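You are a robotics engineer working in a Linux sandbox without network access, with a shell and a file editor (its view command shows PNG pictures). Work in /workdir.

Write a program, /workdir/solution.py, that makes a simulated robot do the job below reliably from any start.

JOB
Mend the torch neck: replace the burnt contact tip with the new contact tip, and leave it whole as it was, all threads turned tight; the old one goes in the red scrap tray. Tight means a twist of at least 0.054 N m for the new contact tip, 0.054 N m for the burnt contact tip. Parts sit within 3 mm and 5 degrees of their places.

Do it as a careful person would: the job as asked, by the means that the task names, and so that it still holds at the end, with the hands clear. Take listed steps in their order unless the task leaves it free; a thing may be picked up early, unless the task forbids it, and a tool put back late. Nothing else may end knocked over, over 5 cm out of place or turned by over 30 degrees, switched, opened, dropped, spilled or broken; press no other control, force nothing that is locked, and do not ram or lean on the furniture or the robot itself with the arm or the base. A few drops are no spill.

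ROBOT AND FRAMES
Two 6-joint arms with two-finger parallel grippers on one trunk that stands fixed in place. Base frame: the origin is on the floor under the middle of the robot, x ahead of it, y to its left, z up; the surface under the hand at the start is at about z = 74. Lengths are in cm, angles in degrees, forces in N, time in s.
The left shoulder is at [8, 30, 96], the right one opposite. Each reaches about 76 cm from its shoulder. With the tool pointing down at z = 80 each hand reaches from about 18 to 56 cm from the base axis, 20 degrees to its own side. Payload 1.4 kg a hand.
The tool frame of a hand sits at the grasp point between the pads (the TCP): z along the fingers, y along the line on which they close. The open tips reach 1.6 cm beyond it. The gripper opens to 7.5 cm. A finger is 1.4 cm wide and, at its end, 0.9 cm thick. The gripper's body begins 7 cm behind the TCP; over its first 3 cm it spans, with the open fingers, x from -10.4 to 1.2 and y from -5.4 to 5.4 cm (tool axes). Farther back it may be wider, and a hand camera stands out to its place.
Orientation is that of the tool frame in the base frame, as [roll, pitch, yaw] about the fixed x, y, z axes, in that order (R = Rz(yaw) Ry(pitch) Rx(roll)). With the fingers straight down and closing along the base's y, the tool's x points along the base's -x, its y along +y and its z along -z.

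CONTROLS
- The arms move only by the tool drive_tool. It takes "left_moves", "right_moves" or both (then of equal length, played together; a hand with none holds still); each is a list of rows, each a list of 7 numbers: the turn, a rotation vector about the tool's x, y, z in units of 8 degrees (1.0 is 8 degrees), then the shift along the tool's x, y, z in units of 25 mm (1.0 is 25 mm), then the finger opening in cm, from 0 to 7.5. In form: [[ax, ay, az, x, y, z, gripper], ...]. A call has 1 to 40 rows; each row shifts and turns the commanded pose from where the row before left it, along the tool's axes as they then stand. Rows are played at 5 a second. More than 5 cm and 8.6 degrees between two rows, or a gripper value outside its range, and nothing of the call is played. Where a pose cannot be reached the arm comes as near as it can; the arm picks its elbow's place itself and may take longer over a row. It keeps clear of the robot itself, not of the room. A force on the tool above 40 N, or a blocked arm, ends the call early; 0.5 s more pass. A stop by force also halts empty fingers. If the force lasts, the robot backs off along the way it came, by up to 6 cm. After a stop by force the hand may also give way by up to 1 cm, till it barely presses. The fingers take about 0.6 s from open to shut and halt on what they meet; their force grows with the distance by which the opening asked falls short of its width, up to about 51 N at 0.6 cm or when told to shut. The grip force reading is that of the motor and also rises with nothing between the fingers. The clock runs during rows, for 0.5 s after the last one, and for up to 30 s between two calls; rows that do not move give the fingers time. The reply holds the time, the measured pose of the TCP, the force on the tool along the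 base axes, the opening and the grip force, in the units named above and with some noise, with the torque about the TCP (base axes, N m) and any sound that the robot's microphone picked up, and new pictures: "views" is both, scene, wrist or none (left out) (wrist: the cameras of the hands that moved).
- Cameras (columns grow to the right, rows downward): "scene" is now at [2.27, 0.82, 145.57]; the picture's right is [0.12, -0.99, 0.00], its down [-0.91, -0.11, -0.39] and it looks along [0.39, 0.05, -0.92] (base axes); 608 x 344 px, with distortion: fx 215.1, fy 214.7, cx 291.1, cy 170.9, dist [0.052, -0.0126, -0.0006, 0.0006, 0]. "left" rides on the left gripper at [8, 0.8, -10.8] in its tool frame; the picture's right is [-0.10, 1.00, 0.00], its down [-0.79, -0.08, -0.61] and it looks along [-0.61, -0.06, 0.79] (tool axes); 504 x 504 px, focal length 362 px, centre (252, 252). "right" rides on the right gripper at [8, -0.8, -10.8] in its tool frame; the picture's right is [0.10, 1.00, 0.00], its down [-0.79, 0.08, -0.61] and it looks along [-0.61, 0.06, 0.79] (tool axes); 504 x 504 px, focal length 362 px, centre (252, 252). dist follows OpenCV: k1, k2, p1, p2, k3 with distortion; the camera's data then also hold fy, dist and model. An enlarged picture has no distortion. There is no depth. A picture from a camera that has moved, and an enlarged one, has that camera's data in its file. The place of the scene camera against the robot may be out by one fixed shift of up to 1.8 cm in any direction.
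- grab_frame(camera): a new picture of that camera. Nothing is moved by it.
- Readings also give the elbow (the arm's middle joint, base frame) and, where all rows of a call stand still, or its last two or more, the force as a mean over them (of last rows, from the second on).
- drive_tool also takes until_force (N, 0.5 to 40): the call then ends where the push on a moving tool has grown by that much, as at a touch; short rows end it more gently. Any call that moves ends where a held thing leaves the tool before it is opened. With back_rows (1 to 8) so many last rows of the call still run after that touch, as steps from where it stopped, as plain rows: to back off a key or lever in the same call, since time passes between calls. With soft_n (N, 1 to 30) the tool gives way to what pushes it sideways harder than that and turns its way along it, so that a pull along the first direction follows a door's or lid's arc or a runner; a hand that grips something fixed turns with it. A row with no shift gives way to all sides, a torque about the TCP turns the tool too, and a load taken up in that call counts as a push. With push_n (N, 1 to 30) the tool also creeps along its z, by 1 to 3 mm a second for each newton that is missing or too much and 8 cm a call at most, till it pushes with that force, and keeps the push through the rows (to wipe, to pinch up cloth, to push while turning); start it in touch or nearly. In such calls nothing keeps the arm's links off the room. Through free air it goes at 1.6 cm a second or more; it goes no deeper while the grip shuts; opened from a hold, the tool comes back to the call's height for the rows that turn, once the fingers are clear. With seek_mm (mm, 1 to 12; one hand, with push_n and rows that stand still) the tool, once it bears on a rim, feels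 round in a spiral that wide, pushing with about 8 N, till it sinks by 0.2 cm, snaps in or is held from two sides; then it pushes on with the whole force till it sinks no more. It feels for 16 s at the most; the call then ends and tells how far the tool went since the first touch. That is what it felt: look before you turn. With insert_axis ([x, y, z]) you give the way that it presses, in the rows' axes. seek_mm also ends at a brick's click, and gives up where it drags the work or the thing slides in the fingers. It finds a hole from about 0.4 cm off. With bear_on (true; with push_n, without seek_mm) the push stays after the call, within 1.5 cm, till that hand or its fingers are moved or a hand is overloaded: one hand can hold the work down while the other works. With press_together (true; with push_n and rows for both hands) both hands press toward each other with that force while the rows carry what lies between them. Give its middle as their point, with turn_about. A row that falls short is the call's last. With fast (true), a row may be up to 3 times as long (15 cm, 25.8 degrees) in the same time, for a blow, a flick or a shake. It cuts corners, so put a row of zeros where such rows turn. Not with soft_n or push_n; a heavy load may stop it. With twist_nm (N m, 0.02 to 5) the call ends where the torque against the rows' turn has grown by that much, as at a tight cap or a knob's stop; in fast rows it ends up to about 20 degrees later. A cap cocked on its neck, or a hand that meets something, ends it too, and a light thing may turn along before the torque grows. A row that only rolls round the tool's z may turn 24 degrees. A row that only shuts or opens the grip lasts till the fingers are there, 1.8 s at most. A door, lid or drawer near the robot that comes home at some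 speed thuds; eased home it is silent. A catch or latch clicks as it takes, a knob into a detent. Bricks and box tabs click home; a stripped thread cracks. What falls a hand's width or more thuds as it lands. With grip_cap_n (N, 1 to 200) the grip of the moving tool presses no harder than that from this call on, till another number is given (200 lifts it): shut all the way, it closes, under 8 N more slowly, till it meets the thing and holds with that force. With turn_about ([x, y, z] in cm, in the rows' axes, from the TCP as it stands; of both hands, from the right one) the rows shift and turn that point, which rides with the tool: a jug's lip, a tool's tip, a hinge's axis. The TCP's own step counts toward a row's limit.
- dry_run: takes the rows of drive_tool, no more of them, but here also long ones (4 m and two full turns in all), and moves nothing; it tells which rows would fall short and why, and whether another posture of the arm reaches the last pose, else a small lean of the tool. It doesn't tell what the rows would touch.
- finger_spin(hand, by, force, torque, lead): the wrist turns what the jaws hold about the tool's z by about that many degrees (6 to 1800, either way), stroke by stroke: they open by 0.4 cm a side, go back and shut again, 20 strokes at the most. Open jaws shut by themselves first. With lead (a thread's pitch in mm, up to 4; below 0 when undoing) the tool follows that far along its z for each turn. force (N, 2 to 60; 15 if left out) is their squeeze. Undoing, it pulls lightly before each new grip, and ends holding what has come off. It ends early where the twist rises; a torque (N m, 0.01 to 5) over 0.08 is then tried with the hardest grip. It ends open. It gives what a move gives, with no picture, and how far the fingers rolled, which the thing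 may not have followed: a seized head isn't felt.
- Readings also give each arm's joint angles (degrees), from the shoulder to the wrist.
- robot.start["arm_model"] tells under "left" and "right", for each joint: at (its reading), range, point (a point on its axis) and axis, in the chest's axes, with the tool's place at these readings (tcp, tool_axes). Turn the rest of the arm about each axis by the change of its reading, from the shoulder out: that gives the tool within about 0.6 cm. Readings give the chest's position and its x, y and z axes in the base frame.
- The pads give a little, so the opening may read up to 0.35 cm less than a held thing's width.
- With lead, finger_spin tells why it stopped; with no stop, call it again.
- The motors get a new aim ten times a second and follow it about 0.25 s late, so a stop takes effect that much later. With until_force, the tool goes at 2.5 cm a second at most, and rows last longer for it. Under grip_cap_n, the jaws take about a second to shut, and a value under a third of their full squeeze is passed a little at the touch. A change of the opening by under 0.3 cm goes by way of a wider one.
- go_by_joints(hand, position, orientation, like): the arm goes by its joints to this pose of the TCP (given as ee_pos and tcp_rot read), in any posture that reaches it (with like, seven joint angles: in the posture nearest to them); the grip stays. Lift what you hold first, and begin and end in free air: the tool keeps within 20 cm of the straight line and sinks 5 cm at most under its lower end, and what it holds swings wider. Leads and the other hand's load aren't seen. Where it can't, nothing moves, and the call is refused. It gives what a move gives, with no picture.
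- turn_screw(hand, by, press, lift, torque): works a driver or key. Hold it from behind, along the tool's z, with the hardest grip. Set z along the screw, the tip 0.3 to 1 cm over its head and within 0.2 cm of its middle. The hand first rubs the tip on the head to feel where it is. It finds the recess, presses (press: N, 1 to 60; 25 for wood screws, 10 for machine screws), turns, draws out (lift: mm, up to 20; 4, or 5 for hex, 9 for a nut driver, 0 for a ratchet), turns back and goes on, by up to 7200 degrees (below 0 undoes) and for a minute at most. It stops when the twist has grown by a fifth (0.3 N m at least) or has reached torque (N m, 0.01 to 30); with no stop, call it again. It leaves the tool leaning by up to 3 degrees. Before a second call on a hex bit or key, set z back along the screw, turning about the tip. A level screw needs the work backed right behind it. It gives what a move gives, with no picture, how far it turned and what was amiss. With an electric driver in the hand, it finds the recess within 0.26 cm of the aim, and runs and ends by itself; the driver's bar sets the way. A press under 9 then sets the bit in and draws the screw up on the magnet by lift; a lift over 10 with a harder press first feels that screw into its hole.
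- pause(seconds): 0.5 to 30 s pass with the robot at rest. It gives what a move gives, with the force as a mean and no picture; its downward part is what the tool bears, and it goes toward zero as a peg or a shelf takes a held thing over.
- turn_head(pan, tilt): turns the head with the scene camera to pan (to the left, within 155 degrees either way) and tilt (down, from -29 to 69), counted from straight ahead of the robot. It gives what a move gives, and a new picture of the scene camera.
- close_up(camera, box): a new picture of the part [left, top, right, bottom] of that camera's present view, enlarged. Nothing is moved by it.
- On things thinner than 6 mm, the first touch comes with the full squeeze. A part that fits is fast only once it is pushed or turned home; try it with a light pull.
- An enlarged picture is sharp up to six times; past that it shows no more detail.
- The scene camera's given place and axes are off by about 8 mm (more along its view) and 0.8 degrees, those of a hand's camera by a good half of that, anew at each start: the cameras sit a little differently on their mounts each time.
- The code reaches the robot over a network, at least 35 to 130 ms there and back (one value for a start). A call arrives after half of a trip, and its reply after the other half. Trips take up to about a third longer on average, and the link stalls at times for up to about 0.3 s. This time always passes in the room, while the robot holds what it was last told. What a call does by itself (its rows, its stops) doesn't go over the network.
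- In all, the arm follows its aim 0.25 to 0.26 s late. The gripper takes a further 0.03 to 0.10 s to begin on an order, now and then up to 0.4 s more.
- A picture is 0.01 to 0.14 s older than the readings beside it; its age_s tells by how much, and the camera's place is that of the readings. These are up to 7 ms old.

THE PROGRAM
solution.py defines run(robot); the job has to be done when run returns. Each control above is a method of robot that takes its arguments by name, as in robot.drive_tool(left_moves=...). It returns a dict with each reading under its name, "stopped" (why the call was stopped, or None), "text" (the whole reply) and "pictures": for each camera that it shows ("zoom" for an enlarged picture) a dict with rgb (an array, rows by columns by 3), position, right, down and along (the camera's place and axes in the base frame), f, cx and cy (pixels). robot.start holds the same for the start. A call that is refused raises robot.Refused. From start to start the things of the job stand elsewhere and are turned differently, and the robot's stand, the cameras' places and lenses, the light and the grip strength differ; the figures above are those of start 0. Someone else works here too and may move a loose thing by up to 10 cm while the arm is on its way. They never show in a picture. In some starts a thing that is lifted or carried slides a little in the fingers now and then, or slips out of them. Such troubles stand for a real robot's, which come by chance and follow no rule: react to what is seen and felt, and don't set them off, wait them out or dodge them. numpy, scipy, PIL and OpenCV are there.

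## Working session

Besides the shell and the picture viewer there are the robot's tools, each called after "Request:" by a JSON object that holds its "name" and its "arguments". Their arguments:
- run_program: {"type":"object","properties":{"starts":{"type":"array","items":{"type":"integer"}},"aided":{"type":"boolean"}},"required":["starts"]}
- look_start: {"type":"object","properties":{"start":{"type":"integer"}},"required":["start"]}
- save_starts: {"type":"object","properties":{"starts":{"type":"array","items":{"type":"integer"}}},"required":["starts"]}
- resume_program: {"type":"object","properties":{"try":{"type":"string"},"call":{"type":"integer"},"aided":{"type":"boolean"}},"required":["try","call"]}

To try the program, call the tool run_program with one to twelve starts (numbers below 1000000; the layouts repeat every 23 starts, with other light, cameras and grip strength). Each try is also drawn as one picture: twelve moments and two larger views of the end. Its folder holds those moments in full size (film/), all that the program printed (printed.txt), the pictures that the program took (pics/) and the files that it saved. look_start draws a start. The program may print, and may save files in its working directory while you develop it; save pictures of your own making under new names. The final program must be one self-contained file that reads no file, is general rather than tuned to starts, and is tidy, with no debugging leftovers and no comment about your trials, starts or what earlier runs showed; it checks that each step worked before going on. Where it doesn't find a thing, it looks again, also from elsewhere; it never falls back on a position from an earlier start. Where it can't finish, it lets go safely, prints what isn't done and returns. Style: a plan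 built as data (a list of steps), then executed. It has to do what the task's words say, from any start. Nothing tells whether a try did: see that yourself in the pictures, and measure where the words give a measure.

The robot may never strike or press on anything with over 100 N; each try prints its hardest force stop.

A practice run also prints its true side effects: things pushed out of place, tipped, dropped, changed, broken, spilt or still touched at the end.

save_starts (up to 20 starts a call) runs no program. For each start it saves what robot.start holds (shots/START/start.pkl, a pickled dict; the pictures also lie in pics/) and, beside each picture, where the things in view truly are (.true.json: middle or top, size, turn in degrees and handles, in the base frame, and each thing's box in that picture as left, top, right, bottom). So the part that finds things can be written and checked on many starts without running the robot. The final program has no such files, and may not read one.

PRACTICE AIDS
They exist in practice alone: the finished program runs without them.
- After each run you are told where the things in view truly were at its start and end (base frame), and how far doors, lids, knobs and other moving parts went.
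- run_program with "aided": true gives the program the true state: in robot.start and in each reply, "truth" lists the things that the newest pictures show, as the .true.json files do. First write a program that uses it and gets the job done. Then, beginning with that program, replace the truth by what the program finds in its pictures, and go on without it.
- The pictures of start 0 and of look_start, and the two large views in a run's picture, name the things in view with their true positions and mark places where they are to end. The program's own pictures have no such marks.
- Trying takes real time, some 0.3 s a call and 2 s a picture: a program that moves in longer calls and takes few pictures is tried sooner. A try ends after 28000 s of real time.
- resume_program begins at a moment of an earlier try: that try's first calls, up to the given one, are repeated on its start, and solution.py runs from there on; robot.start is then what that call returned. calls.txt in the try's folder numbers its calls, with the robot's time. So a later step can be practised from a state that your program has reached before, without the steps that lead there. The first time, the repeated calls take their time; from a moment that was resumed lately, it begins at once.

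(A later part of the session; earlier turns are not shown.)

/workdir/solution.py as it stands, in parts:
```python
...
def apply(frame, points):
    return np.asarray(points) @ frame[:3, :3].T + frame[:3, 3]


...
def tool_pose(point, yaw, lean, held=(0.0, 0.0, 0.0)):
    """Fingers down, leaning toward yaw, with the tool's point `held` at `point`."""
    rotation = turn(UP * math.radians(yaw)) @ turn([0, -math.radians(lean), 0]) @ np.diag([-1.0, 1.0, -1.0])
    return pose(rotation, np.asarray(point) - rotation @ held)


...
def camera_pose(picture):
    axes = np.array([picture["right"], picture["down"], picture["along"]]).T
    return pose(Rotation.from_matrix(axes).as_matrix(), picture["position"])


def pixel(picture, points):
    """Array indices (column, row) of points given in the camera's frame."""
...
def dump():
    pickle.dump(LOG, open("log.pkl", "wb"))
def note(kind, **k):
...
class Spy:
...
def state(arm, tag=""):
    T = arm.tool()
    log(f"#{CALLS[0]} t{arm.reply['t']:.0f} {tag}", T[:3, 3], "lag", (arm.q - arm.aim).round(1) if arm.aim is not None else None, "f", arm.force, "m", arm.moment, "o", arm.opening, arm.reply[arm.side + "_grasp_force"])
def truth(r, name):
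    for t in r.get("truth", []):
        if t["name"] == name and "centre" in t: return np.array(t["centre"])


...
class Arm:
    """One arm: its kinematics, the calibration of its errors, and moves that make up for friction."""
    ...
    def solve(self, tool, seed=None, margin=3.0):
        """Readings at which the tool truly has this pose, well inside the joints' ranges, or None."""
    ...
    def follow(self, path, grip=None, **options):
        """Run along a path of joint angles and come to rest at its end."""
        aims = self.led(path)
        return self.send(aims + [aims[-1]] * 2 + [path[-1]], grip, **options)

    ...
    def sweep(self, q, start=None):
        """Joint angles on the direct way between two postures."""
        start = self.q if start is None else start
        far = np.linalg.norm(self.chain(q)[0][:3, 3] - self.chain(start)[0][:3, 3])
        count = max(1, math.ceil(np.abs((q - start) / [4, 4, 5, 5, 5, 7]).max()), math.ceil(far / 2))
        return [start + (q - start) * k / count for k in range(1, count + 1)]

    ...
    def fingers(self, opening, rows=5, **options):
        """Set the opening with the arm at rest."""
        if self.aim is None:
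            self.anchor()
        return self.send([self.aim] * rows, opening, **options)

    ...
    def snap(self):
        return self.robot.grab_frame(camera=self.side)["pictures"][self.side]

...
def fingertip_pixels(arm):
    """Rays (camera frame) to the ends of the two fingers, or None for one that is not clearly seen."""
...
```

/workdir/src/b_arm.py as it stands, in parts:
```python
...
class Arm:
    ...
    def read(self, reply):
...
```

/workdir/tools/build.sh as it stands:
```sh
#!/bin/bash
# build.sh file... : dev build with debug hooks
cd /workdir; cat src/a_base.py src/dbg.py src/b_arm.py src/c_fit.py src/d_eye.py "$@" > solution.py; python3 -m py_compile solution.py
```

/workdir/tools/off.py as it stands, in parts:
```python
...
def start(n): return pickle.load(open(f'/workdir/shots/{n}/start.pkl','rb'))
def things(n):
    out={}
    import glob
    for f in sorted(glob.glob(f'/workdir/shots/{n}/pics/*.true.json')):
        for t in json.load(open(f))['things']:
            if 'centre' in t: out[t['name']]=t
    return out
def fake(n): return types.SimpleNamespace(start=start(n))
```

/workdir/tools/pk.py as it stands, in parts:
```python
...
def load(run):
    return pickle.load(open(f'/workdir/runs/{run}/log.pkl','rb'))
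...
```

```bash
cd /workdir && ls; ls tools tmp runs | head -120; cat tools/off.py tools/views.py tools/pk.py tools/mont.py; cat tmp/e6.py tmp/res.py
```

```text
__pycache__
pics
runs
shots
solution.py
src
start0
tmp
tools
runs:
002_start1
004_start0
005_start1
005_start12
005_start2
005_start22
005_start3
005_start5
006_start6
007_start6
008_start6
009_start6
010_start6
011_start6
012_start6
013_start6
014_start6
015_start6
016_start6
017_start6
018_start6
019_start6
020_start6
021_start6

tmp:
cal.py
e1.py
e10.py
e11.py
e12.py
e13.py
e14.py
e15.py
e2.py
e3.py
e4.py
e5.py
e6.py
e7.py
e8.py
e9.py
fits8.pkl
j1.py
j2.py
j3.py
k.py
m.png
m0.png
p2.py
p3.py
p4.py
prof.py
r1.py
rect.py
rect2.py
rect3.py
res.py
t1.py
top.py

tools:
build.sh
joints.py
kin.py
lib0.py
mont.py
off.py
pk.py
prof.py
views.py
vis0.py
import pickle, json, sys, types
sys.path.insert(0,'/workdir/tools')
def start(n): return pickle.load(open(f'/workdir/shots/{n}/start.pkl','rb'))
def things(n):
    out={}
    import glob
    for f in sorted(glob.glob(f'/workdir/shots/{n}/pics/*.true.json')):
        for t in json.load(open(f))['things']:
            if 'centre' in t: out[t['name']]=t
    return out
def fake(n): return types.SimpleNamespace(start=start(n))
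import sys,glob;sys.path.insert(0,'/workdir/tools')
from pk import *
run=sys.argv[1] if sys.argv[1]!='last' else sorted(glob.glob('/workdir/runs/*'))[-1].split('/')[-1]
L=load(run);kinds=sys.argv[2].split(',')
E=[e for e in L if e['kind'] in kinds and 'picture' in e]
if len(sys.argv)>5: E=eval('E['+sys.argv[5]+']')
print([e['call'] for e in E])
mont([pic(e)['rgb'] for e in E],'/workdir/tmp/m.png',int(sys.argv[3]),float(sys.argv[4]))
import pickle, sys, cv2, numpy as np
sys.path.insert(0,'/workdir/tools')
from mont import mont
def load(run):
    return pickle.load(open(f'/workdir/runs/{run}/log.pkl','rb'))
def pic(e):
    p=dict(e['picture']); p['rgb']=cv2.imdecode(p['rgb'],1); return p
if __name__=='__main__':
    L=load(sys.argv[1]); calls=set(map(int,sys.argv[4:]))
    mont([pic(e)['rgb'] for e in L if 'picture' in e and e['call'] in calls],'/workdir/tmp/m.png',int(sys.argv[2]),float(sys.argv[3]))
import sys
from PIL import Image, ImageDraw
def mont(files, out, cols=2, scale=1.0, label=True):
    ims=[Image.open(f).convert('RGB') if isinstance(f,str) else Image.fromarray(f) for f in files]
    ims=[i.resize((int(i.width*scale),int(i.height*scale)),Image.LANCZOS) for i in ims]
    w=max(i.width for i in ims); h=max(i.height for i in ims)
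    rows=(len(ims)+cols-1)//cols
    M=Image.new('RGB',(w*cols,h*rows))
    for k,i in enumerate(ims):
        if label:
            ImageDraw.Draw(i).text((3,3),'/'.join(files[k].split('/')[-3::2]) if isinstance(files[k],str) else str(k),fill=(0,255,255))
        M.paste(i,((k%cols)*w,(k//cols)*h))
    M.save(out)
if __name__=='__main__':
    mont(sys.argv[4:],sys.argv[1],int(sys.argv[2]),float(sys.argv[3]))
def prep(robot):
    N=truth(robot.start,'gas nozzle');N[2]=84.4
    arm=Arm(robot,'right' if N[1]<0 else 'left');az=arm.bearing(N)
    arm.slide(shifted(arm.tool(),[-3,0,8]),2)
    for g in (2.5,7.5):
        arm.fingers(g,6);rays=fingertip_pixels(arm)
    tips=[(FINGERTIP*[1,s,1]+[0,s*arm.opening/2,0],r) for s,r in zip((-1,1),rays)]
    S=[]
    for d,lean,back,z in((0,15,4,96),(-55,15,3,95),(-25,25,4,94),(55,15,3,95),(25,8,3,95),(0,15,3,94)):
        q=arm.solve(tool_pose(np.r_[N[:2],z]-back*heading(az+d),az+d,lean))
        if q is None: log('unreachable',d);continue
        arm.follow(arm.sweep(q));state(arm)
        s=sight(arm,NOZZLE,Sighting(N,UP,0).moved(np.linalg.inv(arm.camera())),4,8)
        if s: S.append((arm.q,arm.slack,s,3.5));N=calibrate(arm,S,[],N)
    return arm,N,az,S
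def main(robot):
    arm,N,az,S=prep(robot)
    held=np.array([-0.1,0,1.2])
    G=tool_pose(N+2.4*UP,az,15,held)
    arm.slide(shifted(G,3*UP));state(arm)
    s=sight_in_room(arm,NOZZLE,Sighting(N,UP,0),0.8,3);N=s.at(3.5)-3.5*UP
    G=tool_pose(N+2.4*UP,az,15,held)
    arm.slide(G,0.6);log('miss',arm.miss(G,held,(.1,.1,.1,1,1))[0])
    for i in range(5):
        arm.nudge(*arm.miss(G,held,(0.1,0.1,0.15,1,4)));log('miss',arm.miss(G,held,(.1,.1,.1,1,1))[0])
    s=sight_in_room(arm,NOZZLE,Sighting(N,UP,0),0.8,3)
    arm.fingers(0,8);state(arm,'shut')
    s=sight_in_room(arm,NOZZLE,Sighting(N,UP,0),0.8,3)
    G=arm.tool();q=arm.q
    for i in range(1,13):
        path=arm.line(shifted(G,0.4*i*UP),0.2,shifted(G,0.4*(i-1)*UP),q);q=path[-1]
        arm.send([q+np.sign(q-arm.solve(G,q))*FRICTION*[0,1,1,1,0,0] for q in path]);state(arm,f'pull {0.4*i:.1f}')
        if arm.tool()[2,3]>G[2,3]+1.5:break
    s=sight(arm,NOZZLE,s.moved(np.linalg.inv(G@arm.eye())),2,5)
    if s is None: return
    for h in (3,4.5,6,7.5):
        arm.slide(shifted(G,h*UP),0.5);state(arm,f'up {h}')
    s=sight(arm,NOZZLE,s,2,5)
    h=s.moved(arm.eye())
    spot=N+[-8,-6,0];spot[2]=74
    arm.slide(shifted(G,8*UP+(spot-N)*[1,1,0]),1.5)
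    P=tool_pose(spot,az,15,h.origin)
    arm.slide(shifted(P,1.0*UP),1.2);arm.settle(shifted(P,UP));state(arm)
    arm.slide(shifted(P,-0.3*UP),0.25);state(arm,'down')
    s=sight(arm,NOZZLE,s,0.8,5)
    arm.fingers(7.5,6);state(arm,'open')
    s=sight(arm,NOZZLE,s,0.8,5)
    arm.slide(shifted(P,19*UP),1.5)
    for d,lean,back,z in((0,15,3,94),(0,52,6,87.5),(20,40,5,89),(0,30,5,91),(-50,15,2,93),(50,15,2,93),(0,15,0,91)):
        q=arm.solve(tool_pose(np.r_[N[:2],z]-back*heading(az+d),az+d,lean))
        if q is None: log('unreachable',d);continue
        arm.follow(arm.sweep(q));state(arm)
        p=arm.zoom(pixel(robot.start['pictures'][arm.side],apply(np.linalg.inv(arm.camera()),NOZZLE.hull(N,UP).reshape(-1,3))),3)
        note('view',arm=arm,picture=p,neck=N)
def run(robot):
    try: main(Spy(robot))
    finally: dump()

def resumed(robot,n,side,errors,call):
    spy=Spy(robot);now=robot.start
    spy.start=pickle.load(open(f'/workdir/shots/{n}/start.pkl','rb'));CALLS[0]=call
    arm=Arm(spy,side);arm.errors=np.array(errors)
    r=spy.pause(seconds=0.5);arm.read(r);arm.grip=7.5 if arm.opening>7 else 0
    arm.cast=colour_cast(arm.snap()['rgb'])
    return spy,arm
E6=[-0.03,0.26,0.5,2.02,1.86,-2.62,0.12,-0.08,-0.44,0.6,0.07,-0.16,0.15,0.06,-0.17]
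held=np.array([-0.1,0,1.2])
def run(robot):
    try: main(robot)
    finally: dump()
def arc(arm,N,h0,h1,y0,y1,step=5):
    n=int(abs(y1-y0)/step+.5);q=arm.q;path=[]
    for k in range(1,n+1):
        q=arm.solve(tool_pose(N+(h0+(h1-h0)*k/n)*UP,y0+(y1-y0)*k/n,15,held),q);path.append(q)
    return path
def view(arm,N,up=.5):
    p=arm.zoom(pixel(arm.robot.start['pictures'][arm.side],apply(np.linalg.inv(arm.camera()),NECK.hull(N+up*UP,UP).reshape(-1,3))),3)
    note('view',arm=arm,picture=p,neck=N)
def hz(arm,N): return apply(arm.tool(),held)-N
```

```bash
cd /workdir && cat tmp/e8.py tmp/e9.py tmp/e11.py tmp/e12.py tmp/e13.py tmp/e14.py; cat tmp/e15.py | head -60
```

```text
def main(robot):
    robot,arm=resumed(robot,6,'right',E6,189);arm.grip=3
    N=np.array([44.19,-13.72,84.41]);az=arm.bearing(N)
    h=4.55;tol=(.15,.2,.2,1.5,5)
    for k in range(7,24):
        arm.anchor()
        c=CALLS[0];arm.settle(tool_pose(N+h*UP,az-60,15,held),held,tol)
        arm.fingers(0,4);h0=hz(arm,N);log(k,'nudges',CALLS[0]-c-1,'shut',h0,arm.opening)
        arm.follow(arc(arm,N,h0[2],h0[2]+.04,az-60,az+60));h1=hz(arm,N);G=arm.tool()
        path=arm.line(shifted(G,.6*UP),.3);arm.send(arm.led(path)+arm.led(path)[-1:]);h2=hz(arm,N);log('  turned',h1,'pulled',h2,arm.force)
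        if h2[2]-h0[2]>.4:
            view(arm,N);arm.slide(shifted(G,1.5*UP),.3);state(arm,'up');view(arm,N,1.5)
            if hz(arm,N)[2]-h0[2]>1: break
        arm.send([arm.solve(G,arm.q)]);
        arm.fingers(3.0,3);log('  open',hz(arm,N))
        if k%3==0:view(arm,N)
        h+=.04
        arm.follow(arc(arm,N,h,h,az+60,az-60,6));log('  back',hz(arm,N))
    arm.slide(shifted(arm.tool(),3*UP),.5);state(arm,'up');view(arm,N,3)
def main(robot):
    robot,arm=resumed(robot,6,'right',E6,239)
    N=np.array([44.19,-13.72,84.41]);az=arm.bearing(N)
    arm.follow(arm.sweep(arm.solve(tool_pose(N+12*UP,az,15,held))))
    view(arm,N,-1)
    tray=np.array([33.7,5.3,74.4]);a2=arm.bearing(tray)
    arm.follow(arm.sweep(arm.solve(tool_pose(tray+21*UP,a2,15,held))))
    arm.slide(tool_pose(tray+2.6*UP,a2,15,held),1.2);state(arm,'tray')
    note('view',arm=arm,picture=arm.snap())
    arm.fingers(3.0,4)
    arm.slide(tool_pose(tray+21*UP,a2,15,held),1.5,7.5)
    note('view',arm=arm,picture=arm.snap())
    P=np.array([48.7,-22.1,74]);a3=arm.bearing(P)
    arm.follow(arm.sweep(arm.solve(tool_pose(P+20*UP,a3,15,held))))
    arm.slide(tool_pose(P+7*UP,a3,15,held),1.5)
    s=sight_in_room(arm,TIP,Sighting(P,UP,0),2,1);P=s.at(2)-2*UP
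    arm.anchor()
    arm.slide(tool_pose(P+1.9*UP,a3,15,held),.6,4.0)
    for i in range(3):
        s=sight_in_room(arm,TIP,Sighting(P,UP,0),.8,1);P=s.at(2)-2*UP
        G=tool_pose(P+1.9*UP,a3,15,held)
        if np.abs(arm.miss(G,held,(.12,.06,.15,1,4))[0]).max()<1:break
        arm.settle(G,held,(.1,.05,.12,1,4))
    s=sight(arm,TIP,s.moved(np.linalg.inv(arm.camera())),.8,10)
    arm.fingers(2,3);arm.fingers(0,4);state(arm,'shut')
    s=sight(arm,TIP,s,.8,10)
    arm.slide(shifted(arm.tool(),4*UP),.7);state(arm,'lift')
    s=sight(arm,TIP,s,.8,10)
    arm.slide(shifted(arm.tool(),13*UP),1.5)
    arm.follow(arm.sweep(arm.solve(tool_pose(N+7*UP,az+60,15,held))))
    s=sight(arm,TIP,s,.8,10)
    sight_in_room(arm,HOLDER,Sighting(N,UP,0),.8,2,brass)
    view(arm,N,1.5)
def main(robot):
    robot,arm=resumed(robot,6,'right',E6,462)
    N=np.array([44.2,-13.75,84.44]);az=arm.bearing(N);yaw=az+60
    s=Sighting(np.array([.37,.03,3.01]),unit(np.array([-math.sin(math.radians(14.6)),0,-math.cos(math.radians(14.6))])),0).moved(np.linalg.inv(arm.eye()))
    foot=s.moved(arm.eye()).origin
    rel=lambda:(apply(arm.tool(),foot)-N)@np.array([heading(yaw),heading(yaw+90),UP]).T
    log(rel());arm.anchor();log(rel(),arm.force)
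    down=(arm.tool()[:3,:3].T@-UP).tolist()
    r=robot.drive_tool(right_moves=[[0,0,0,0,0,0,0]]*3,push_n=4,seek_mm=4,insert_axis=down);arm.read(r);arm.aim=None
    log(rel(),arm.force,r['t']);view(arm,N);s=sight(arm,TIP,s,.8,10)
    arm.anchor();log(rel(),arm.force)
    h=hz(arm,N)[2]
    for k in range(3):
        path=arc(arm,N,h-.4,h-.45,az+60-40*k,az+20-40*k);aims=arm.led(path);arm.send(aims+aims[-1:]);log('turned',rel(),arm.force,arm.moment)
        view(arm,N)
    G=arm.tool();h1=hz(arm,N)
    path=arm.line(shifted(G,.8*UP),.2);arm.send(arm.led(path)+arm.led(path)[-1:]);h2=hz(arm,N);log('  turned',h1,'pulled',h2,arm.force)
    view(arm,N)
def main(robot):
    robot,arm=resumed(robot,6,'right',E6,477)
    N=np.array([44.2,-13.78,84.42]);az=arm.bearing(N)
    arm.anchor();arm.fingers(3,3,grip_cap_n=12)
    h=4.55;tol=(.15,.2,.2,1.5,5)
    for k in range(1,14):
        arm.follow(arc(arm,N,h,h,az-60,az+60,6));arm.anchor()
        arm.settle(tool_pose(N+h*UP,az+60,15,held),held,tol)
        if k in(1,9,11,12,13):view(arm,N)
        arm.fingers(0,7);h0=hz(arm,N);log(k,'shut',h0,arm.opening,arm.reply['right_grasp_force'])
        path=arc(arm,N,h0[2],h0[2]-.04,az+60,az-60);aims=arm.led(path)
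        n=24 if k<9 else 6
        for i in range(0,24,n):
            arm.send(aims[i:i+n]+[aims[i+n-1]]*3);log('   ',i,'lag',(arm.q-arm.aim).round(1),'m',arm.moment,arm.force)
        arm.send([path[-1]]);arm.fingers(3.0,3)
        h-=.025
def main(robot):
    robot,arm=resumed(robot,6,'right',E6,588)
    N=np.array([44.2,-13.78,84.42]);az=arm.bearing(N);arm.grip=3
    arm.anchor()
    h=4.2;tol=(.15,.2,.2,1.5,5)
    def yaw():
        r=robot.grab_frame(camera='right');return [(t['yaw'],t['centre']) for t in r.get('truth',[]) if t['name']=='new contact tip']
    y=az-60
    for cap in (0,12,20,28,38,200,200):
        arm.follow(arc(arm,N,h,h,y,az+20,6));arm.anchor();y=az-20
        arm.settle(tool_pose(N+h*UP,az+20,15,held),held,tol)
        if cap: arm.fingers(0,7,grip_cap_n=cap)
        h0=hz(arm,N);log(cap,'shut',h0,arm.opening,arm.reply['right_grasp_force'],yaw())
        path=arc(arm,N,h0[2],h0[2],az+20,az-20,2);aims=arm.led(path)
        for i in range(0,20,4):
            arm.send(aims[i:i+4]+[aims[i+3]]*6);log('   ',i,'lag',(arm.q-arm.aim).round(2),'m',arm.moment,arm.force)
        arm.send([path[-1]]);arm.fingers(3.0,3)
    log(yaw())
def main(robot):
    robot,arm=resumed(robot,6,'right',E6,677)
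    N=np.array([44.2,-13.78,84.42]);az=arm.bearing(N);arm.grip=3
    arm.anchor();view(arm,N)
    arm.slide(shifted(arm.tool(),8*UP),1,7.5)
    P=np.array([35.53,-19.85,74]);a3=arm.bearing(P)
    arm.follow(arm.sweep(arm.solve(tool_pose(P+22*UP,a3,15,held))))
    arm.slide(tool_pose(P+9*UP,a3,15,held),1.5)
    s=sight_in_room(arm,NOZZLE,Sighting(P,UP,0),2,1);P=s.at(2)-2*UP
    arm.anchor()
    arm.slide(tool_pose(P+2.4*UP,a3,15,held),.6,5.0)
    for i in range(3):
        s=sight_in_room(arm,NOZZLE,Sighting(P,UP,0),.8,1);P=s.at(2)-2*UP
        G=tool_pose(P+2.4*UP,a3,15,held)
        if np.abs(arm.miss(G,held,(.15,.08,.2,1,4))[0]).max()<1:break
        arm.settle(G,held,(.12,.07,.15,1,4))
    s=sight(arm,NOZZLE,s.moved(np.linalg.inv(arm.camera())),.8,10)
    arm.fingers(3.2,3);arm.fingers(0,4);state(arm,'shut')
    arm.slide(shifted(arm.tool(),4*UP),.7);state(arm,'lift')
    s=sight(arm,NOZZLE,s,.8,10)
    arm.slide(shifted(arm.tool(),15*UP),1.5)
    foot=s.moved(arm.eye()).origin
    arm.follow(arm.sweep(arm.solve(tool_pose(N+8*UP,az,15,foot))));arm.anchor()
    s=sight(arm,NOZZLE,s,.8,10)
    n=sight_in_room(arm,HOLDER,Sighting(N,UP,0),.8,2,brass)
    arm.settle(tool_pose(N+7.3*UP,az,15,foot),foot);view(arm,N,1.5)
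    rel=lambda:(apply(arm.tool(),foot)-N)@np.array([heading(az),heading(az+90),UP]).T
    arm.slide(tool_pose(N+3.6*UP,az,15,foot),.4);log(rel(),arm.force)
    n=sight_in_room(arm,HOLDER,Sighting(N,UP,0),.8,2,brass);view(arm,N,1.5)
    path=arm.line(tool_pose(N-3*UP,az,15,foot),.2);aims=arm.led(path)
    for k in range(0,len(aims),2):
        arm.send(aims[k:k+2]);log(k,rel(),arm.force,arm.moment)
        if arm.force[2]>24:break
    view(arm,N)
    arm.anchor();log(rel(),arm.force)
    path=arm.line(shifted(arm.tool(),.3*UP),.2);arm.send(arm.led(path)+arm.led(path)[-1:]);log('pull',rel(),arm.force)
    arm.anchor();arm.fingers(7.5);sight_in_room(arm,NECK,Sighting(N,UP,0),.8,2)
    arm.slide(shifted(arm.tool(),8*UP),1,7.5)
def main(robot):
    robot,arm=resumed(robot,6,'right',E6,739)
    N=np.array([44.2,-13.78,84.42]);az=arm.bearing(N);arm.grip=7.5
    arm.anchor();arm.slide(shifted(arm.tool(),5*UP),2)
    left=Arm(robot,'left');left.read(arm.reply)
    arm.follow(arm.sweep(arm.solve(tool_pose([38,-10,100],0,25))))
    left.follow(left.sweep(left.solve(tool_pose([35,14,109],-90,48))))
    for g in (7.5,2.0):
        arm.fingers(g)
        note('view',arm=left,picture=left.snap(),other=arm.tool())
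    arm.follow(arm.sweep(arm.solve(tool_pose([40,-10,100],75,25))))
    for g in (7.5,2.0):
        arm.fingers(g)
        note('view',arm=left,picture=left.snap(),other=arm.tool())
```

```bash
cd /workdir && python3 tools/mont.py tmp/m.png 3 1.0 shots/{0,4,9,16,18,22}/pics/000_scene.png; ls shots/0 shots/0/pics; python3 - <<'E'
import json
d=json.load(open('shots/6/pics/000_scene.true.json'))
for t in d['things']: print(t)
print(open('shots/6/pics/000_scene.json').read())
E
```

```text
shots/0:
pics
start.pkl

shots/0/pics:
000_left.json
000_left.png
000_left.true.json
000_right.json
000_right.png
000_right.true.json
000_scene.json
000_scene.png
000_scene.true.json
{'name': 'new contact tip', 'centre': [49.4, -21.4, 76.1], 'size': [1.2, 1.2, 4.2], 'yaw': 2.0, 'tilt': 0, 'foot_top_z': [74.0, 78.2], 'box': [354, 165, 359, 173]}
{'name': 'gas nozzle', 'centre': [44.9, -13.0, 87.9], 'size': [2.5, 2.5, 6.9], 'yaw': -90.0, 'tilt': 0, 'foot_top_z': [84.4, 91.3], 'box': [331, 150, 342, 170]}
{'name': 'red scrap tray', 'top': [34.4, 6.0, 74.4], 'size': [11.6, 7.6], 'yaw': 90.0}
{'name': 'yellow plug', 'centre': [37.0, 40.5, 74.7], 'size': [1.5, 1.5, 5.3], 'yaw': 0.0, 'tilt': 90, 'foot_top_z': [73.9, 75.6], 'box': [149, 206, 168, 212]}
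{'name': 'blue plug', 'centre': [44.8, 40.1, 74.7], 'size': [1.5, 1.5, 5.3], 'yaw': 0.0, 'tilt': 90, 'foot_top_z': [73.9, 75.6], 'box': [157, 185, 175, 189]}
{'name': 'red plug', 'centre': [40.9, 42.7, 74.7], 'size': [1.5, 1.5, 5.3], 'yaw': 0.0, 'tilt': 90, 'foot_top_z': [73.9, 75.6], 'box': [146, 195, 164, 200]}
{'name': 'black plug', 'centre': [33.1, 42.1, 74.7], 'size': [1.5, 1.5, 5.3], 'yaw': 0.0, 'tilt': 90, 'foot_top_z': [73.9, 75.6], 'box': [139, 219, 159, 225]}
{'name': 'green plug', 'centre': [29.2, 39.7, 74.7], 'size': [1.5, 1.5, 5.3], 'yaw': 0.0, 'tilt': 90, 'foot_top_z': [73.9, 75.6], 'box': [143, 232, 164, 237]}
{'name': 'red scrap tray', 'centre': [34.4, 6.0, 75.4], 'size': [13.0, 9.0, 2.8], 'yaw': -90.0, 'tilt': 0, 'foot_top_z': [74.0, 76.8], 'box': [248, 198, 294, 230]}
{'name': 'leaflet', 'centre': [74.3, -3.8, 87.3], 'size': [42.0, 19.3, 26.5], 'yaw': -74.0, 'tilt': 0, 'foot_top_z': [74.0, 100.5], 'box': [228, 33, 361, 151]}
{"position": [4.0, -0.01, 146.98], "right": [-0.0014, -1.0, 0.0], "down": [-0.8352, 0.0011, -0.55], "along": [0.55, -0.0007, -0.8352], "f": 252.7, "cx": 291.1, "cy": 170.9, "fy": 252.2, "dist": [0.052, -0.0126, -0.0006, 0.0006, 0], "model": "radial", "age_s": 0.047}
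```

View /workdir/tmp/m.png

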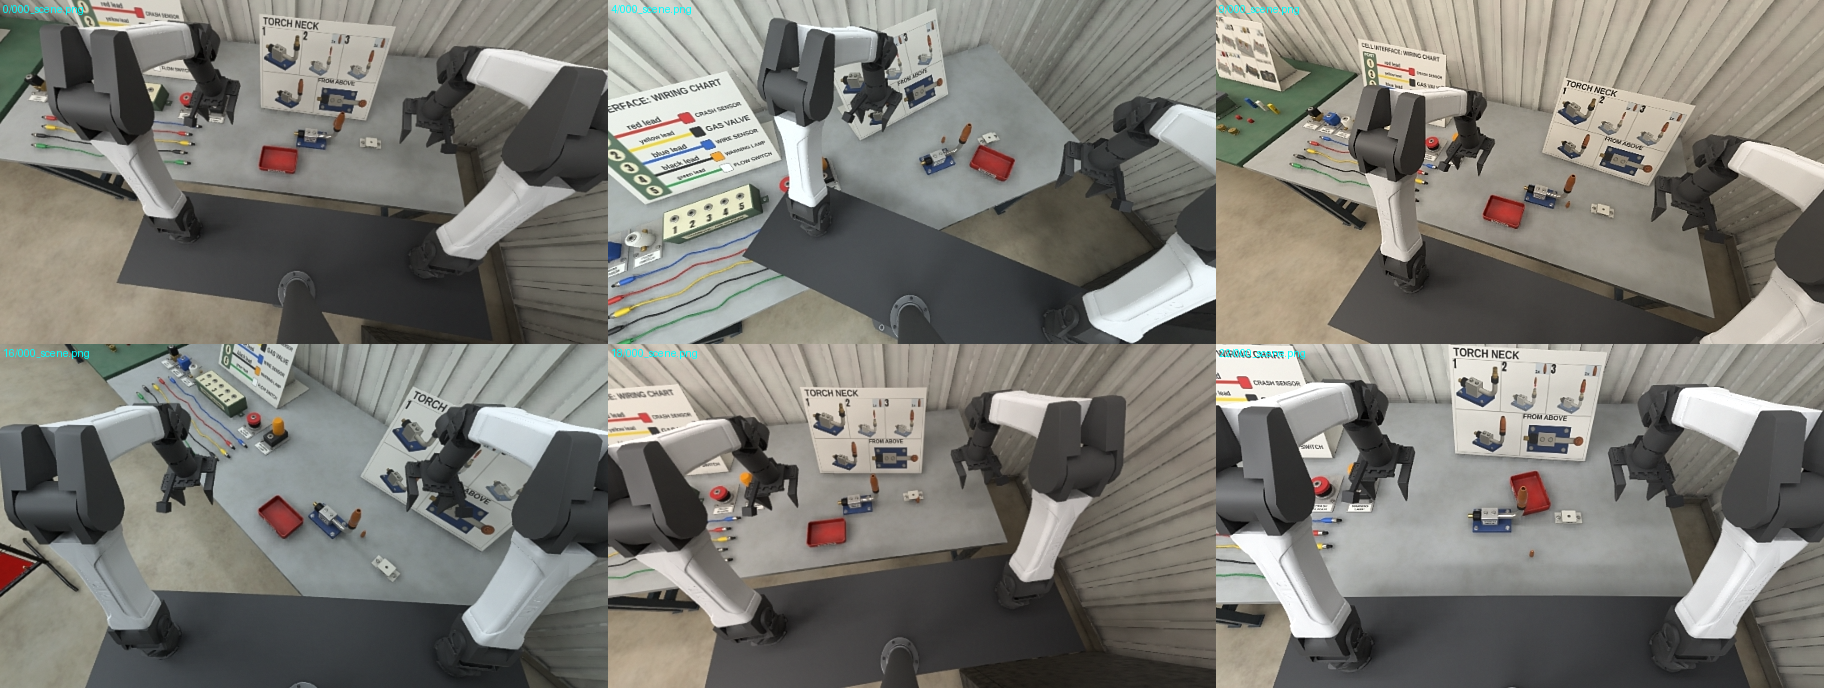

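```bash
cd /workdir && ls runs/005_start1 runs/005_start1/pics | head -40; cat tmp/e3.py | head -40; python3 - <<'E'
import sys;sys.path.insert(0,'tools')
from off import *
for n in range(23):
    s=start(n);p=s['pictures']['scene'];t=things(n)
    print(n,p['position'],p['f'],s['head pan, tilt'],s['pictures']['left']['f'],s['pictures']['right']['f'],[ (t[k]['centre'],t[k]['yaw']) for k in ('leaflet','red scrap tray') if k in t])
print(start(0)['text'][:1500])
E
```

```text
runs/005_start1:
calls.txt
film
film.png
pics
printed.txt
solution.py

runs/005_start1/pics:
000_left.json
000_left.png
000_right.json
000_right.png
000_scene.json
000_scene.png
001_zoom.json
001_zoom.png
002_zoom.json
002_zoom.png
003_zoom.json
003_zoom.png
def run(robot):
    N=np.array(truth(robot.start,'gas nozzle')['centre']);T=np.array(truth(robot.start,'new contact tip')['centre'])
    a=Arm(robot,'right'); k=Kin(robot.start['arm_model']['right']); az=a.az(N)
    absolute(a,k,[38,-26,97],DOWN)
    for g in (7.5,5,2.5,1.2,0,7.5):
        a.go(a.cp,g=g,hold=5);a.pic(tag=f'fing {g}')
    a.pic([110,175,194,259],tag='tipL');a.pic([315,195,399,279],tag='tipR')
    for d,tilt,back,z in ((0,15,3,96),(0,30,5,93),(0,52,6,88),(25,52,6,88),(-25,45,6,89),(0,30,5,95),(-60,0,0,96),(-100,0,0,96),(-80,0,2,97),(-40,0,3,95),(0,0,5,95),(40,0,3,95),(70,0,0,96),(110,0,0,96),(90,0,2,97),(50,0,2,95),(0,20,6,95)):
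        R=Rz(az+d)@Ry(-tilt)@DOWN
        P=np.array([N[0],N[1],z])-Rz(az+d)[:,0]*back
        if jmove(a,k,P,R,tag=f'v{d},{tilt}'): zoomon(a,N,7.5,'nozzle')
    jmove(a,k,[38,-26,95],DOWN)
    az=a.az(T)
    for d,tilt,back,z in ((-10,10,3,82),(-10,30,3,78.5),(-30,20,3,80),(-60,0,0,83),(-10,10,3,84)):
        R=Rz(az+d)@Ry(-tilt)@DOWN
        P=np.array([T[0],T[1],z])-Rz(az+d)[:,0]*back
        if jmove(a,k,P,R,tag=f't{d},{tilt}'): zoomon(a,T,4.5,'tip')
    dump()
0 [  2.27   0.82 145.57] 215.1 [6.8, 67.0] 362.3 362.3 [([66.0, 0.5, 87.3], -91.0), ([34.4, 11.0, 75.4], -90.0)]
1 [  3.21   1.12 146.31] 284.8 [8.1, 61.3] 362.3 362.3 [([63.6, -4.1, 87.3], -89.0), ([34.4, 16.0, 75.4], -90.0)]
2 [  4.91  -0.41 148.02] 245.3 [-2.5, 50.1] 362.3 362.3 [([71.8, 17.6, 87.3], -71.0), ([34.4, 26.0, 75.4], -90.0)]
3 [  4.4    1.95 147.64] 218.0 [12.2, 52.4] 362.3 362.3 [([36.6, 4.9, 75.4], -131.0)]
4 [  2.4    2.84 146.04] 229.7 [22.1, 63.3] 362.3 362.3 [([62.7, 32.5, 87.3], -35.0), ([48.2, -10.9, 75.4], -97.0)]
5 [  4.45   1.07 147.52] 209.2 [6.7, 53.1] 362.3 362.3 [([74.5, -5.0, 87.3], -79.0), ([34.4, 16.0, 75.4], -90.0)]
6 [ 4.0000e+00 -1.0000e-02  1.4698e+02] 252.7 [-0.1, 56.6] 362.3 362.3 [([74.3, -3.8, 87.3], -74.0), ([34.4, 6.0, 75.4], -90.0)]
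7 [  0.88   3.72 145.37] 240.8 [34.1, 68.8] 362.3 362.3 [([63.2, -3.0, 87.3], -89.0), ([29.4, 16.0, 75.4], -90.0)]
8 [2.0200e+00 1.4000e-01 1.4536e+02] 245.5 [1.2, 68.8] 362.3 362.3 [([67.0, 3.0, 87.3], -71.0), ([29.4, 21.0, 75.4], -90.0)]
9 [  3.91   2.82 147.36] 221.9 [18.3, 54.1] 362.3 362.3 [([73.2, -12.7, 87.3], -96.0), ([34.4, 16.0, 75.4], -90.0)]
10 [  3.92   2.55 147.29] 224.5 [16.7, 54.6] 362.3 362.3 [([61.4, -24.8, 87.3], -119.0), ([49.8, 8.2, 75.4], -135.0)]
11 [-1.0000e-01  5.9900e+00  1.4599e+02] 228.9 [53.1, 63.7] 362.3 362.3 [([65.6, 14.1, 87.3], -92.0), ([24.4, 26.0, 75.4], -90.0)]
12 [  2.97  -0.84 146.09] 269.8 [-6.3, 62.9] 362.3 362.3 [([65.5, -4.0, 87.3], -69.0), ([30.1, -12.9, 75.4], 166.0)]
13 [  3.31  -0.7  146.36] 212.5 [-5.1, 60.9] 362.3 362.3 [([73.9, -1.3, 87.3], -97.0), ([29.4, 11.0, 75.4], -90.0)]
14 [  2.4    4.25 146.59] 259.8 [31.3, 59.3] 362.3 362.3 [([65.9, -5.8, 87.3], -92.0), ([30.6, 4.4, 75.4], 96.0)]
15 [  4.24  -0.35 147.23] 237.8 [-2.3, 55.0] 362.3 362.3 [([64.1, -1.1, 87.3], -94.0), ([34.4, 6.0, 75.4], -90.0)]
16 [  3.21   0.38 146.26] 253.9 [2.8, 61.7] 362.3 362.3 [([54.5, -41.0, 87.3], -129.0), ([42.7, 8.2, 75.4], -135.0)]
17 [  3.43   4.14 147.44] 221.6 [27.3, 53.7] 362.3 362.3 [([63.3, -6.3, 87.3], -76.0), ([29.4, 26.0, 75.4], -90.0)]
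18 [  2.75  -0.95 145.92] 210.2 [-7.3, 64.2] 362.3 362.3 [([68.6, 2.4, 87.3], -98.0), ([34.4, 21.0, 75.4], -90.0)]
19 [  3.94   4.11 147.97] 212.1 [25.7, 50.4] 362.3 362.3 [([61.8, 7.5, 87.3], -82.0), ([29.4, 26.0, 75.4], -90.0)]
20 [  1.77   1.83 145.36] 274.9 [16.0, 68.8] 362.3 362.3 [([67.1, -0.2, 87.3], -100.0), ([34.4, 6.0, 75.4], -90.0)]
21 [  1.95   2.61 145.65] 229.2 [21.7, 66.3] 362.3 362.3 [([73.0, -27.6, 87.3], -135.0), ([49.8, 8.2, 75.4], -135.0)]
22 [ 3.1300e+00 -1.0000e-02  1.4618e+02] 285.7 [-0.1, 62.2] 362.3 362.3 [([72.4, -4.1, 87.3], -94.0), ([48.7, -6.0, 75.4], -165.0)]
t: 0.0
left_ee_pos: [39.68, 29.84, 88.94]
left_tcp_rot: [-179.2, 0.2, 179.2]
left_force: [-0.2, 0.6, -0.1]
left_moment: [-0.03, -0.01, -0.03]
left_opening: 7.49
left_grasp_force: 0.1
left_joint angles: [0.0, 26.3, 0.0, 92.8, 60.8, 89.2, -0.7]
left_elbow: [19.84, 30.04, 119.71]
right_ee_pos: [39.64, -30.5, 88.22]
right_tcp_rot: [-179.5, 0.0, -179.6]
right_force: [-0.5, 0.7, -0.2]
right_moment: [-0.04, 0.03, 0.0]
right_opening: 7.47
right_grasp_force: 0.1
right_joint angles: [-0.5, 26.8, 0.0, 93.8, 59.4, 90.5, -0.9]
right_elbow: [19.83, -30.07, 119.64]
chest position: [-0.02, 0.0, 96.0]
chest axes: [[1.0, 0.0, 0.0], [0.0, 1.0, 0.0], [0.0, 0.0, 1.0]]
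head pan, tilt: [6.8, 67.0]
```

```bash
cd /workdir && cat > tmp/s1.py <<'E'
def main(robot):
    arms=[Arm(robot,s) for s in ('left','right')]
    for arm,sg in zip(arms,(1,-1)):
        arm.follow(arm.sweep(arm.solve(tool_pose([38,sg*22,97],-sg*15,20))))
        for g in (2.5,7.5):
            arm.fingers(g,6);fingertip_pixels(arm)
        note('hand',arm=arm,picture=arm.snap())
        arm.follow(arm.sweep(arm.solve(tool_pose([30,sg*36,98],sg*14,20))));state(arm)
    r=robot.turn_head(pan=0,tilt=58);p=r['pictures']['scene'];note('scene',picture=p,truth=r.get('truth'))
    def box(x0,x1,y0,y1):
        c=pixel(p,apply(np.linalg.inv(camera_pose(p)),[[x,y,74] for x in (x0,x1) for y in (y0,y1)]))
        return [int(max(0,c[:,0].min())),int(max(0,c[:,1].min())),int(min(608,c[:,0].max())),int(min(344,c[:,1].max()))]
    for b in ((18,76,-36,36),(18,48,-36,3),(18,48,-3,36),(44,80,-36,3),(44,80,-3,36)):
        z=robot.close_up(camera='scene',box=box(*b))['pictures']['zoom'];note('tile',picture=z,box=box(*b),shape=z['rgb'].shape)
def run(robot):
    try: main(Spy(robot))
    finally: dump()
E
tools/build.sh tmp/s1.py && python3 - <<'E'
import sys;sys.path.insert(0,'tools');sys.path.insert(0,'.')
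from off import *
import solution as S
for s,sg in (('left',1),('right',-1)):
    a=S.Arm(fake(0),s)
    print(a.solve(S.tool_pose([38,sg*22,97],-sg*15,20)),a.solve(S.tool_pose([30,sg*36,98],sg*14,20)))
E
```

```text
[ 13.91   3.74 102.87  53.39  89.65  -0.96] [-14.09 -14.37 116.95  57.41  89.99  -0.03]
[ 13.97   3.75 102.86  53.39  89.65  -0.96] [-14.04 -14.36 116.95  57.41  89.99  -0.03]
```

Request:
{"name": "run_program", "arguments": {"starts": [0], "aided": true}}

```text
start 0: the program ran to its end; ended at 26 s after 26 calls; force stops 0; side effects: none; picture: runs/022_start0/film.png
truly, at the start (base frame, cm): new contact tip middle [52.5, -8.3, 76.1], turned -7.0 degrees; gas nozzle middle [44.9, -8.0, 87.9], turned -90.0 degrees; red scrap tray top [34.4, 11.0, 74.4], turned 90.0 degrees; yellow plug middle [37.0, 45.5, 74.7], turned 0.0 degrees; blue plug middle [44.8, 45.1, 74.7], turned 0.0 degrees; red plug middle [40.9, 47.7, 74.7], turned 0.0 degrees; green plug middle [29.2, 44.7, 74.7], turned 0.0 degrees; black plug middle [33.1, 47.1, 74.7], turned 0.0 degrees; red scrap tray middle [34.4, 11.0, 75.4], turned -90.0 degrees; leaflet middle [66.0, 0.5, 87.3], turned -91.0 degrees
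truly, at the end (base frame, cm): new contact tip middle [52.5, -8.3, 76.1], turned -7.0 degrees; gas nozzle middle [44.9, -8.0, 87.9], turned -90.0 degrees; red scrap tray top [34.4, 11.0, 74.4], turned 90.0 degrees; green plug middle [29.2, 44.7, 74.7], turned 0.0 degrees; black plug middle [33.1, 47.1, 74.7], turned 0.0 degrees; yellow plug middle [37.0, 45.5, 74.7], turned 0.0 degrees; red plug middle [40.9, 47.7, 74.7], turned 0.0 degrees; blue plug middle [44.8, 45.1, 74.7], turned 0.0 degrees; red scrap tray middle [34.4, 11.0, 75.4], turned -90.0 degrees
```

```bash
cd /workdir && cat runs/022_start0/log.txt | cut -c1-200; python3 tools/views.py last scene,tile,finger,hand 4 0.75
```

```text
finger 2.55 [-0.1  -0.13  1.  ] [0.31 0.42 0.54]
finger 2.55 [ 0.1  -0.15  1.  ] [0.33 0.48 0.61]
finger 7.51 [-0.36 -0.13  1.  ] [0.36 1.67 1.78]
finger 7.51 [ 0.28 -0.16  1.  ] [0.37 0.64 0.91]
#9 hand opening=7.51 t=8.0
#10 t11  [29.66 35.66 98.2 ] lag [ 0.  -1.1  0.4  0.5 -0.2  0.5] f [-0.5 -0.1  0.3] m [ 0.    0.05 -0.02] o 7.51 0.1
finger 2.48 [-0.13 -0.21  1.  ] [0.5  0.61 0.6 ]
finger 2.48 [ 0.11 -0.07  1.  ] [0.35 1.7  1.9 ]
finger 7.49 [-0.28 -0.1   1.  ] [0.38 0.63 0.88]
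finger 7.49 [ 0.16 -0.15  1.  ] [0.67 2.45 2.42]
#19 hand opening=7.49 t=19.8
#20 t24  [ 30.   -35.7   98.24] lag [ 0.7 -0.2 -0.3  0.5  0.6  0.5] f [ 0.  -0.4  0.9] m [-0.03  0.02 -0.03] o 7.49 0.0
#21 scene truth=[{'name': 'new contact tip', 'centre': [52.5, -8.3, 76.1], 'size': [1.2, 1.2, 4.2], 'yaw': -7.0, 'tilt': 0, 'foot_top_z': [74.0, 78.2]}, {'name': 'gas nozzle', 'centre': [44.9, -8.0, 8
#22 tile box=[176, 121, 404, 254] shape=(346, 608, 3)
#23 tile box=[281, 173, 404, 254] shape=(346, 608, 3)
#24 tile box=[176, 172, 300, 254] shape=(346, 608, 3)
#25 tile box=[282, 115, 384, 182] shape=(346, 608, 3)
#26 tile box=[196, 114, 298, 181] shape=(346, 608, 3)
[4, 5, 7, 8, 9, 14, 15, 17, 18, 19, 21, 22, 23, 24, 25, 26]
```

View /workdir/tmp/m.png

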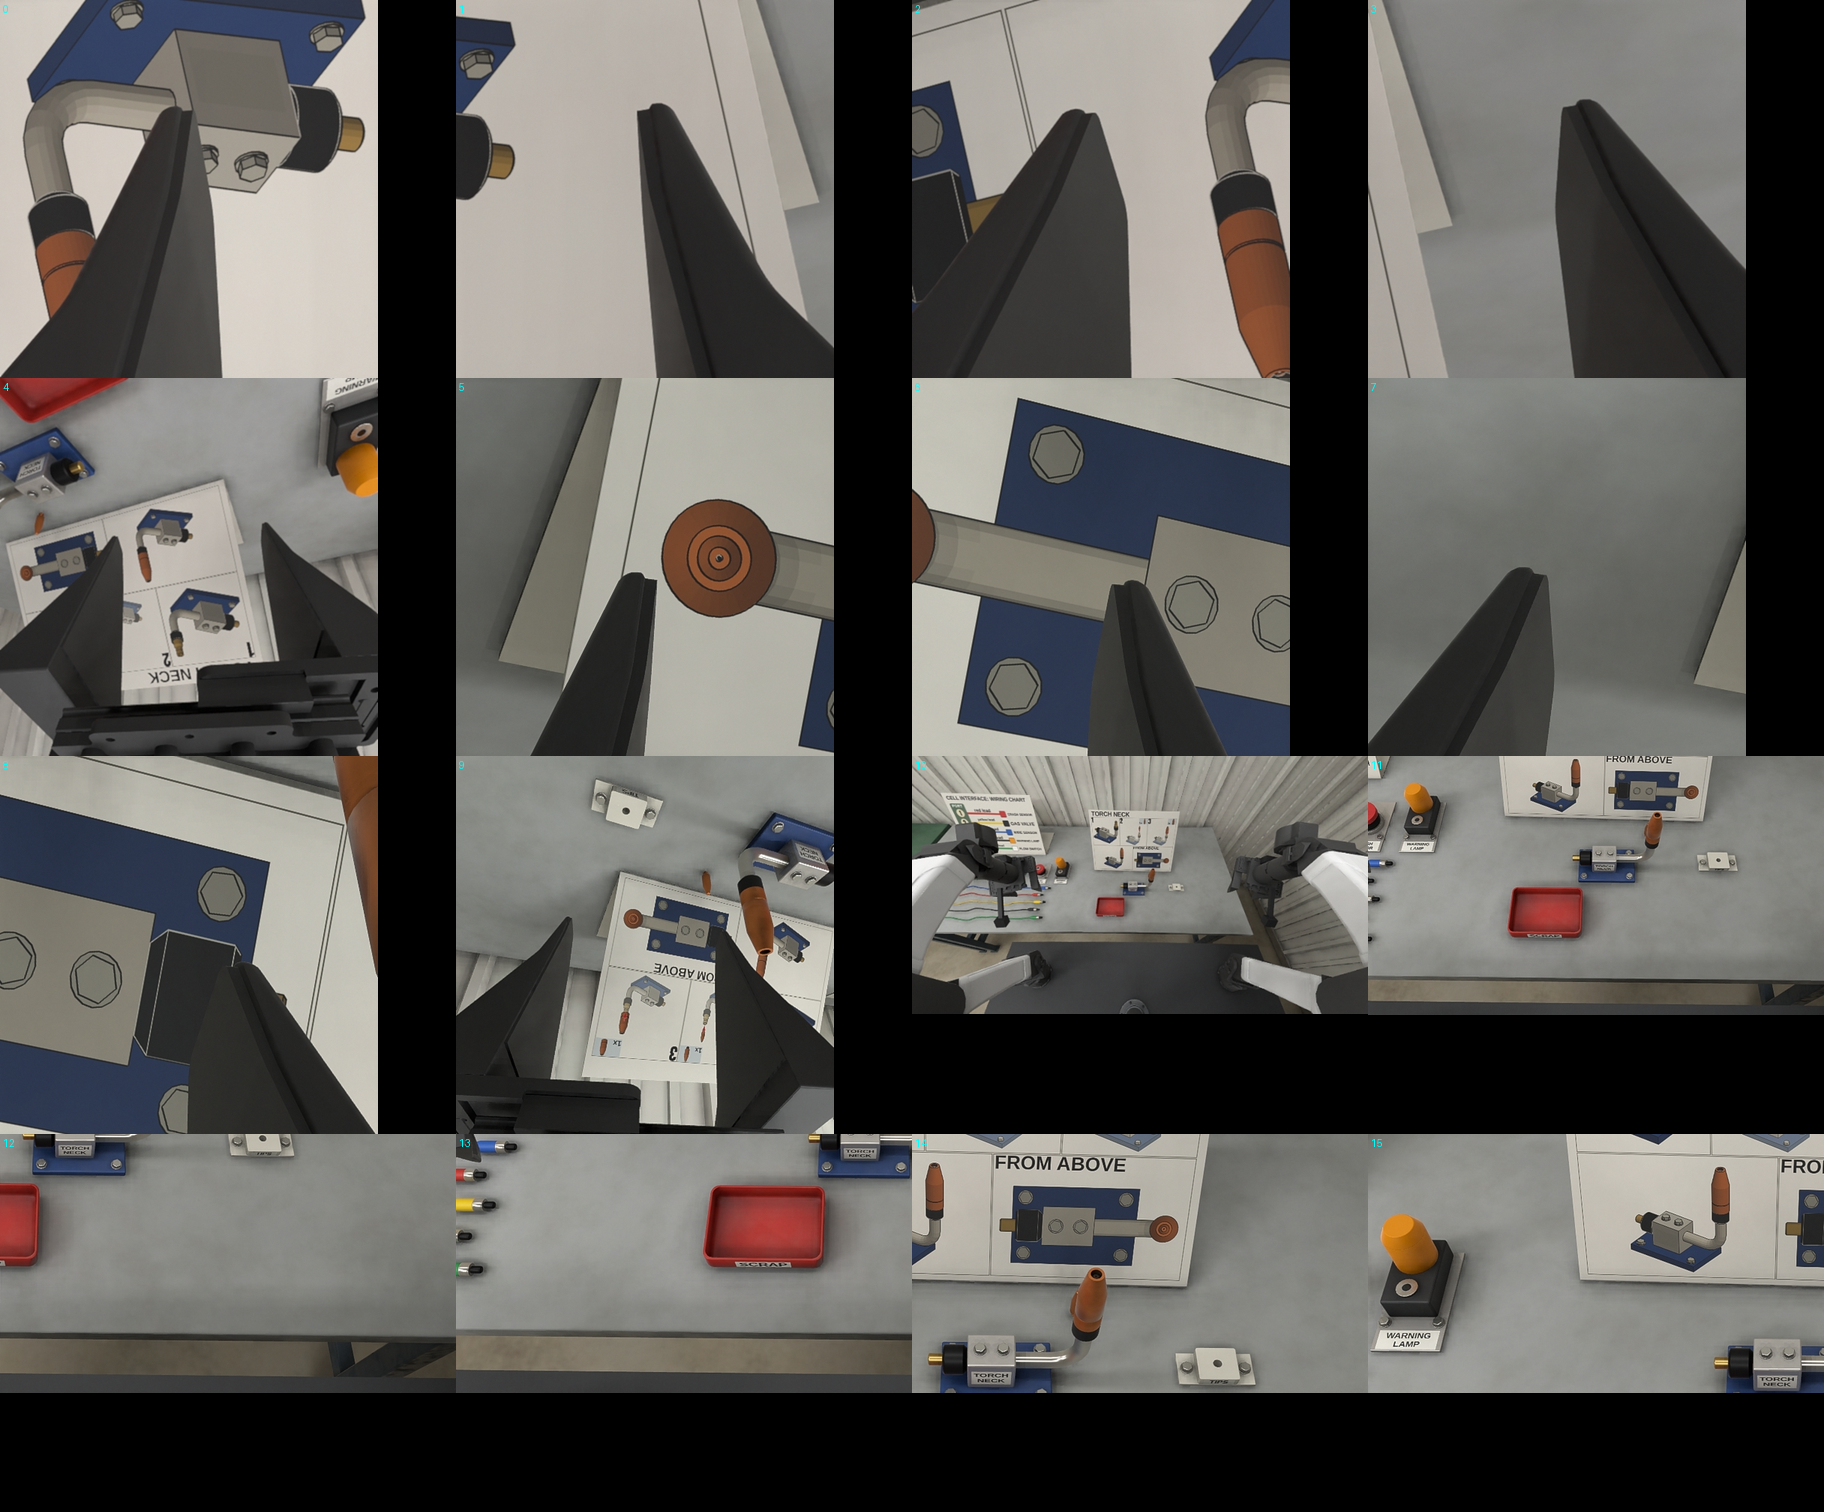

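```bash
cd /workdir && python3 - <<'E'
s=open('tmp/s1.py').read()
s=s.replace("[38,sg*22,97],-sg*15,20","[27,sg*17,94],-sg*30,5")
s=s.replace("        note('hand',arm=arm,picture=arm.snap())\n","")
s=s.replace("""    for b in ((18,76,-36,36),(18,48,-36,3),(18,48,-3,36),(44,80,-36,3),(44,80,-3,36)):""","""    T=[t['centre'] for t in r['truth']+robot.start['truth'] if t['name']=='new contact tip'][0];N=truth(robot.start,'gas nozzle')
    for b in ((18,76,-38,38),(T[0]-4,T[0]+6,T[1]-4,T[1]+4),(N[0]-4,N[0]+18,N[1]-6,N[1]+6)):""")
open('tmp/s1.py','w').write(s)
E
tools/build.sh tmp/s1.py && python3 - <<'E'
import sys;sys.path.insert(0,'tools');sys.path.insert(0,'.')
from off import *
import solution as S
for s,sg in (('left',1),('right',-1)):
    a=S.Arm(fake(0),s)
    print(a.solve(S.tool_pose([27,sg*17,94],-sg*30,5)))
print([n for n in range(23) if 'new contact tip' not in things(n) or 'gas nozzle' not in things(n)])
E
```

```text
[ 31.48   0.22 112.82  61.95  90.14   1.54]
[ 31.54   0.24 112.82  61.95  90.13   1.54]
[3, 5]
```

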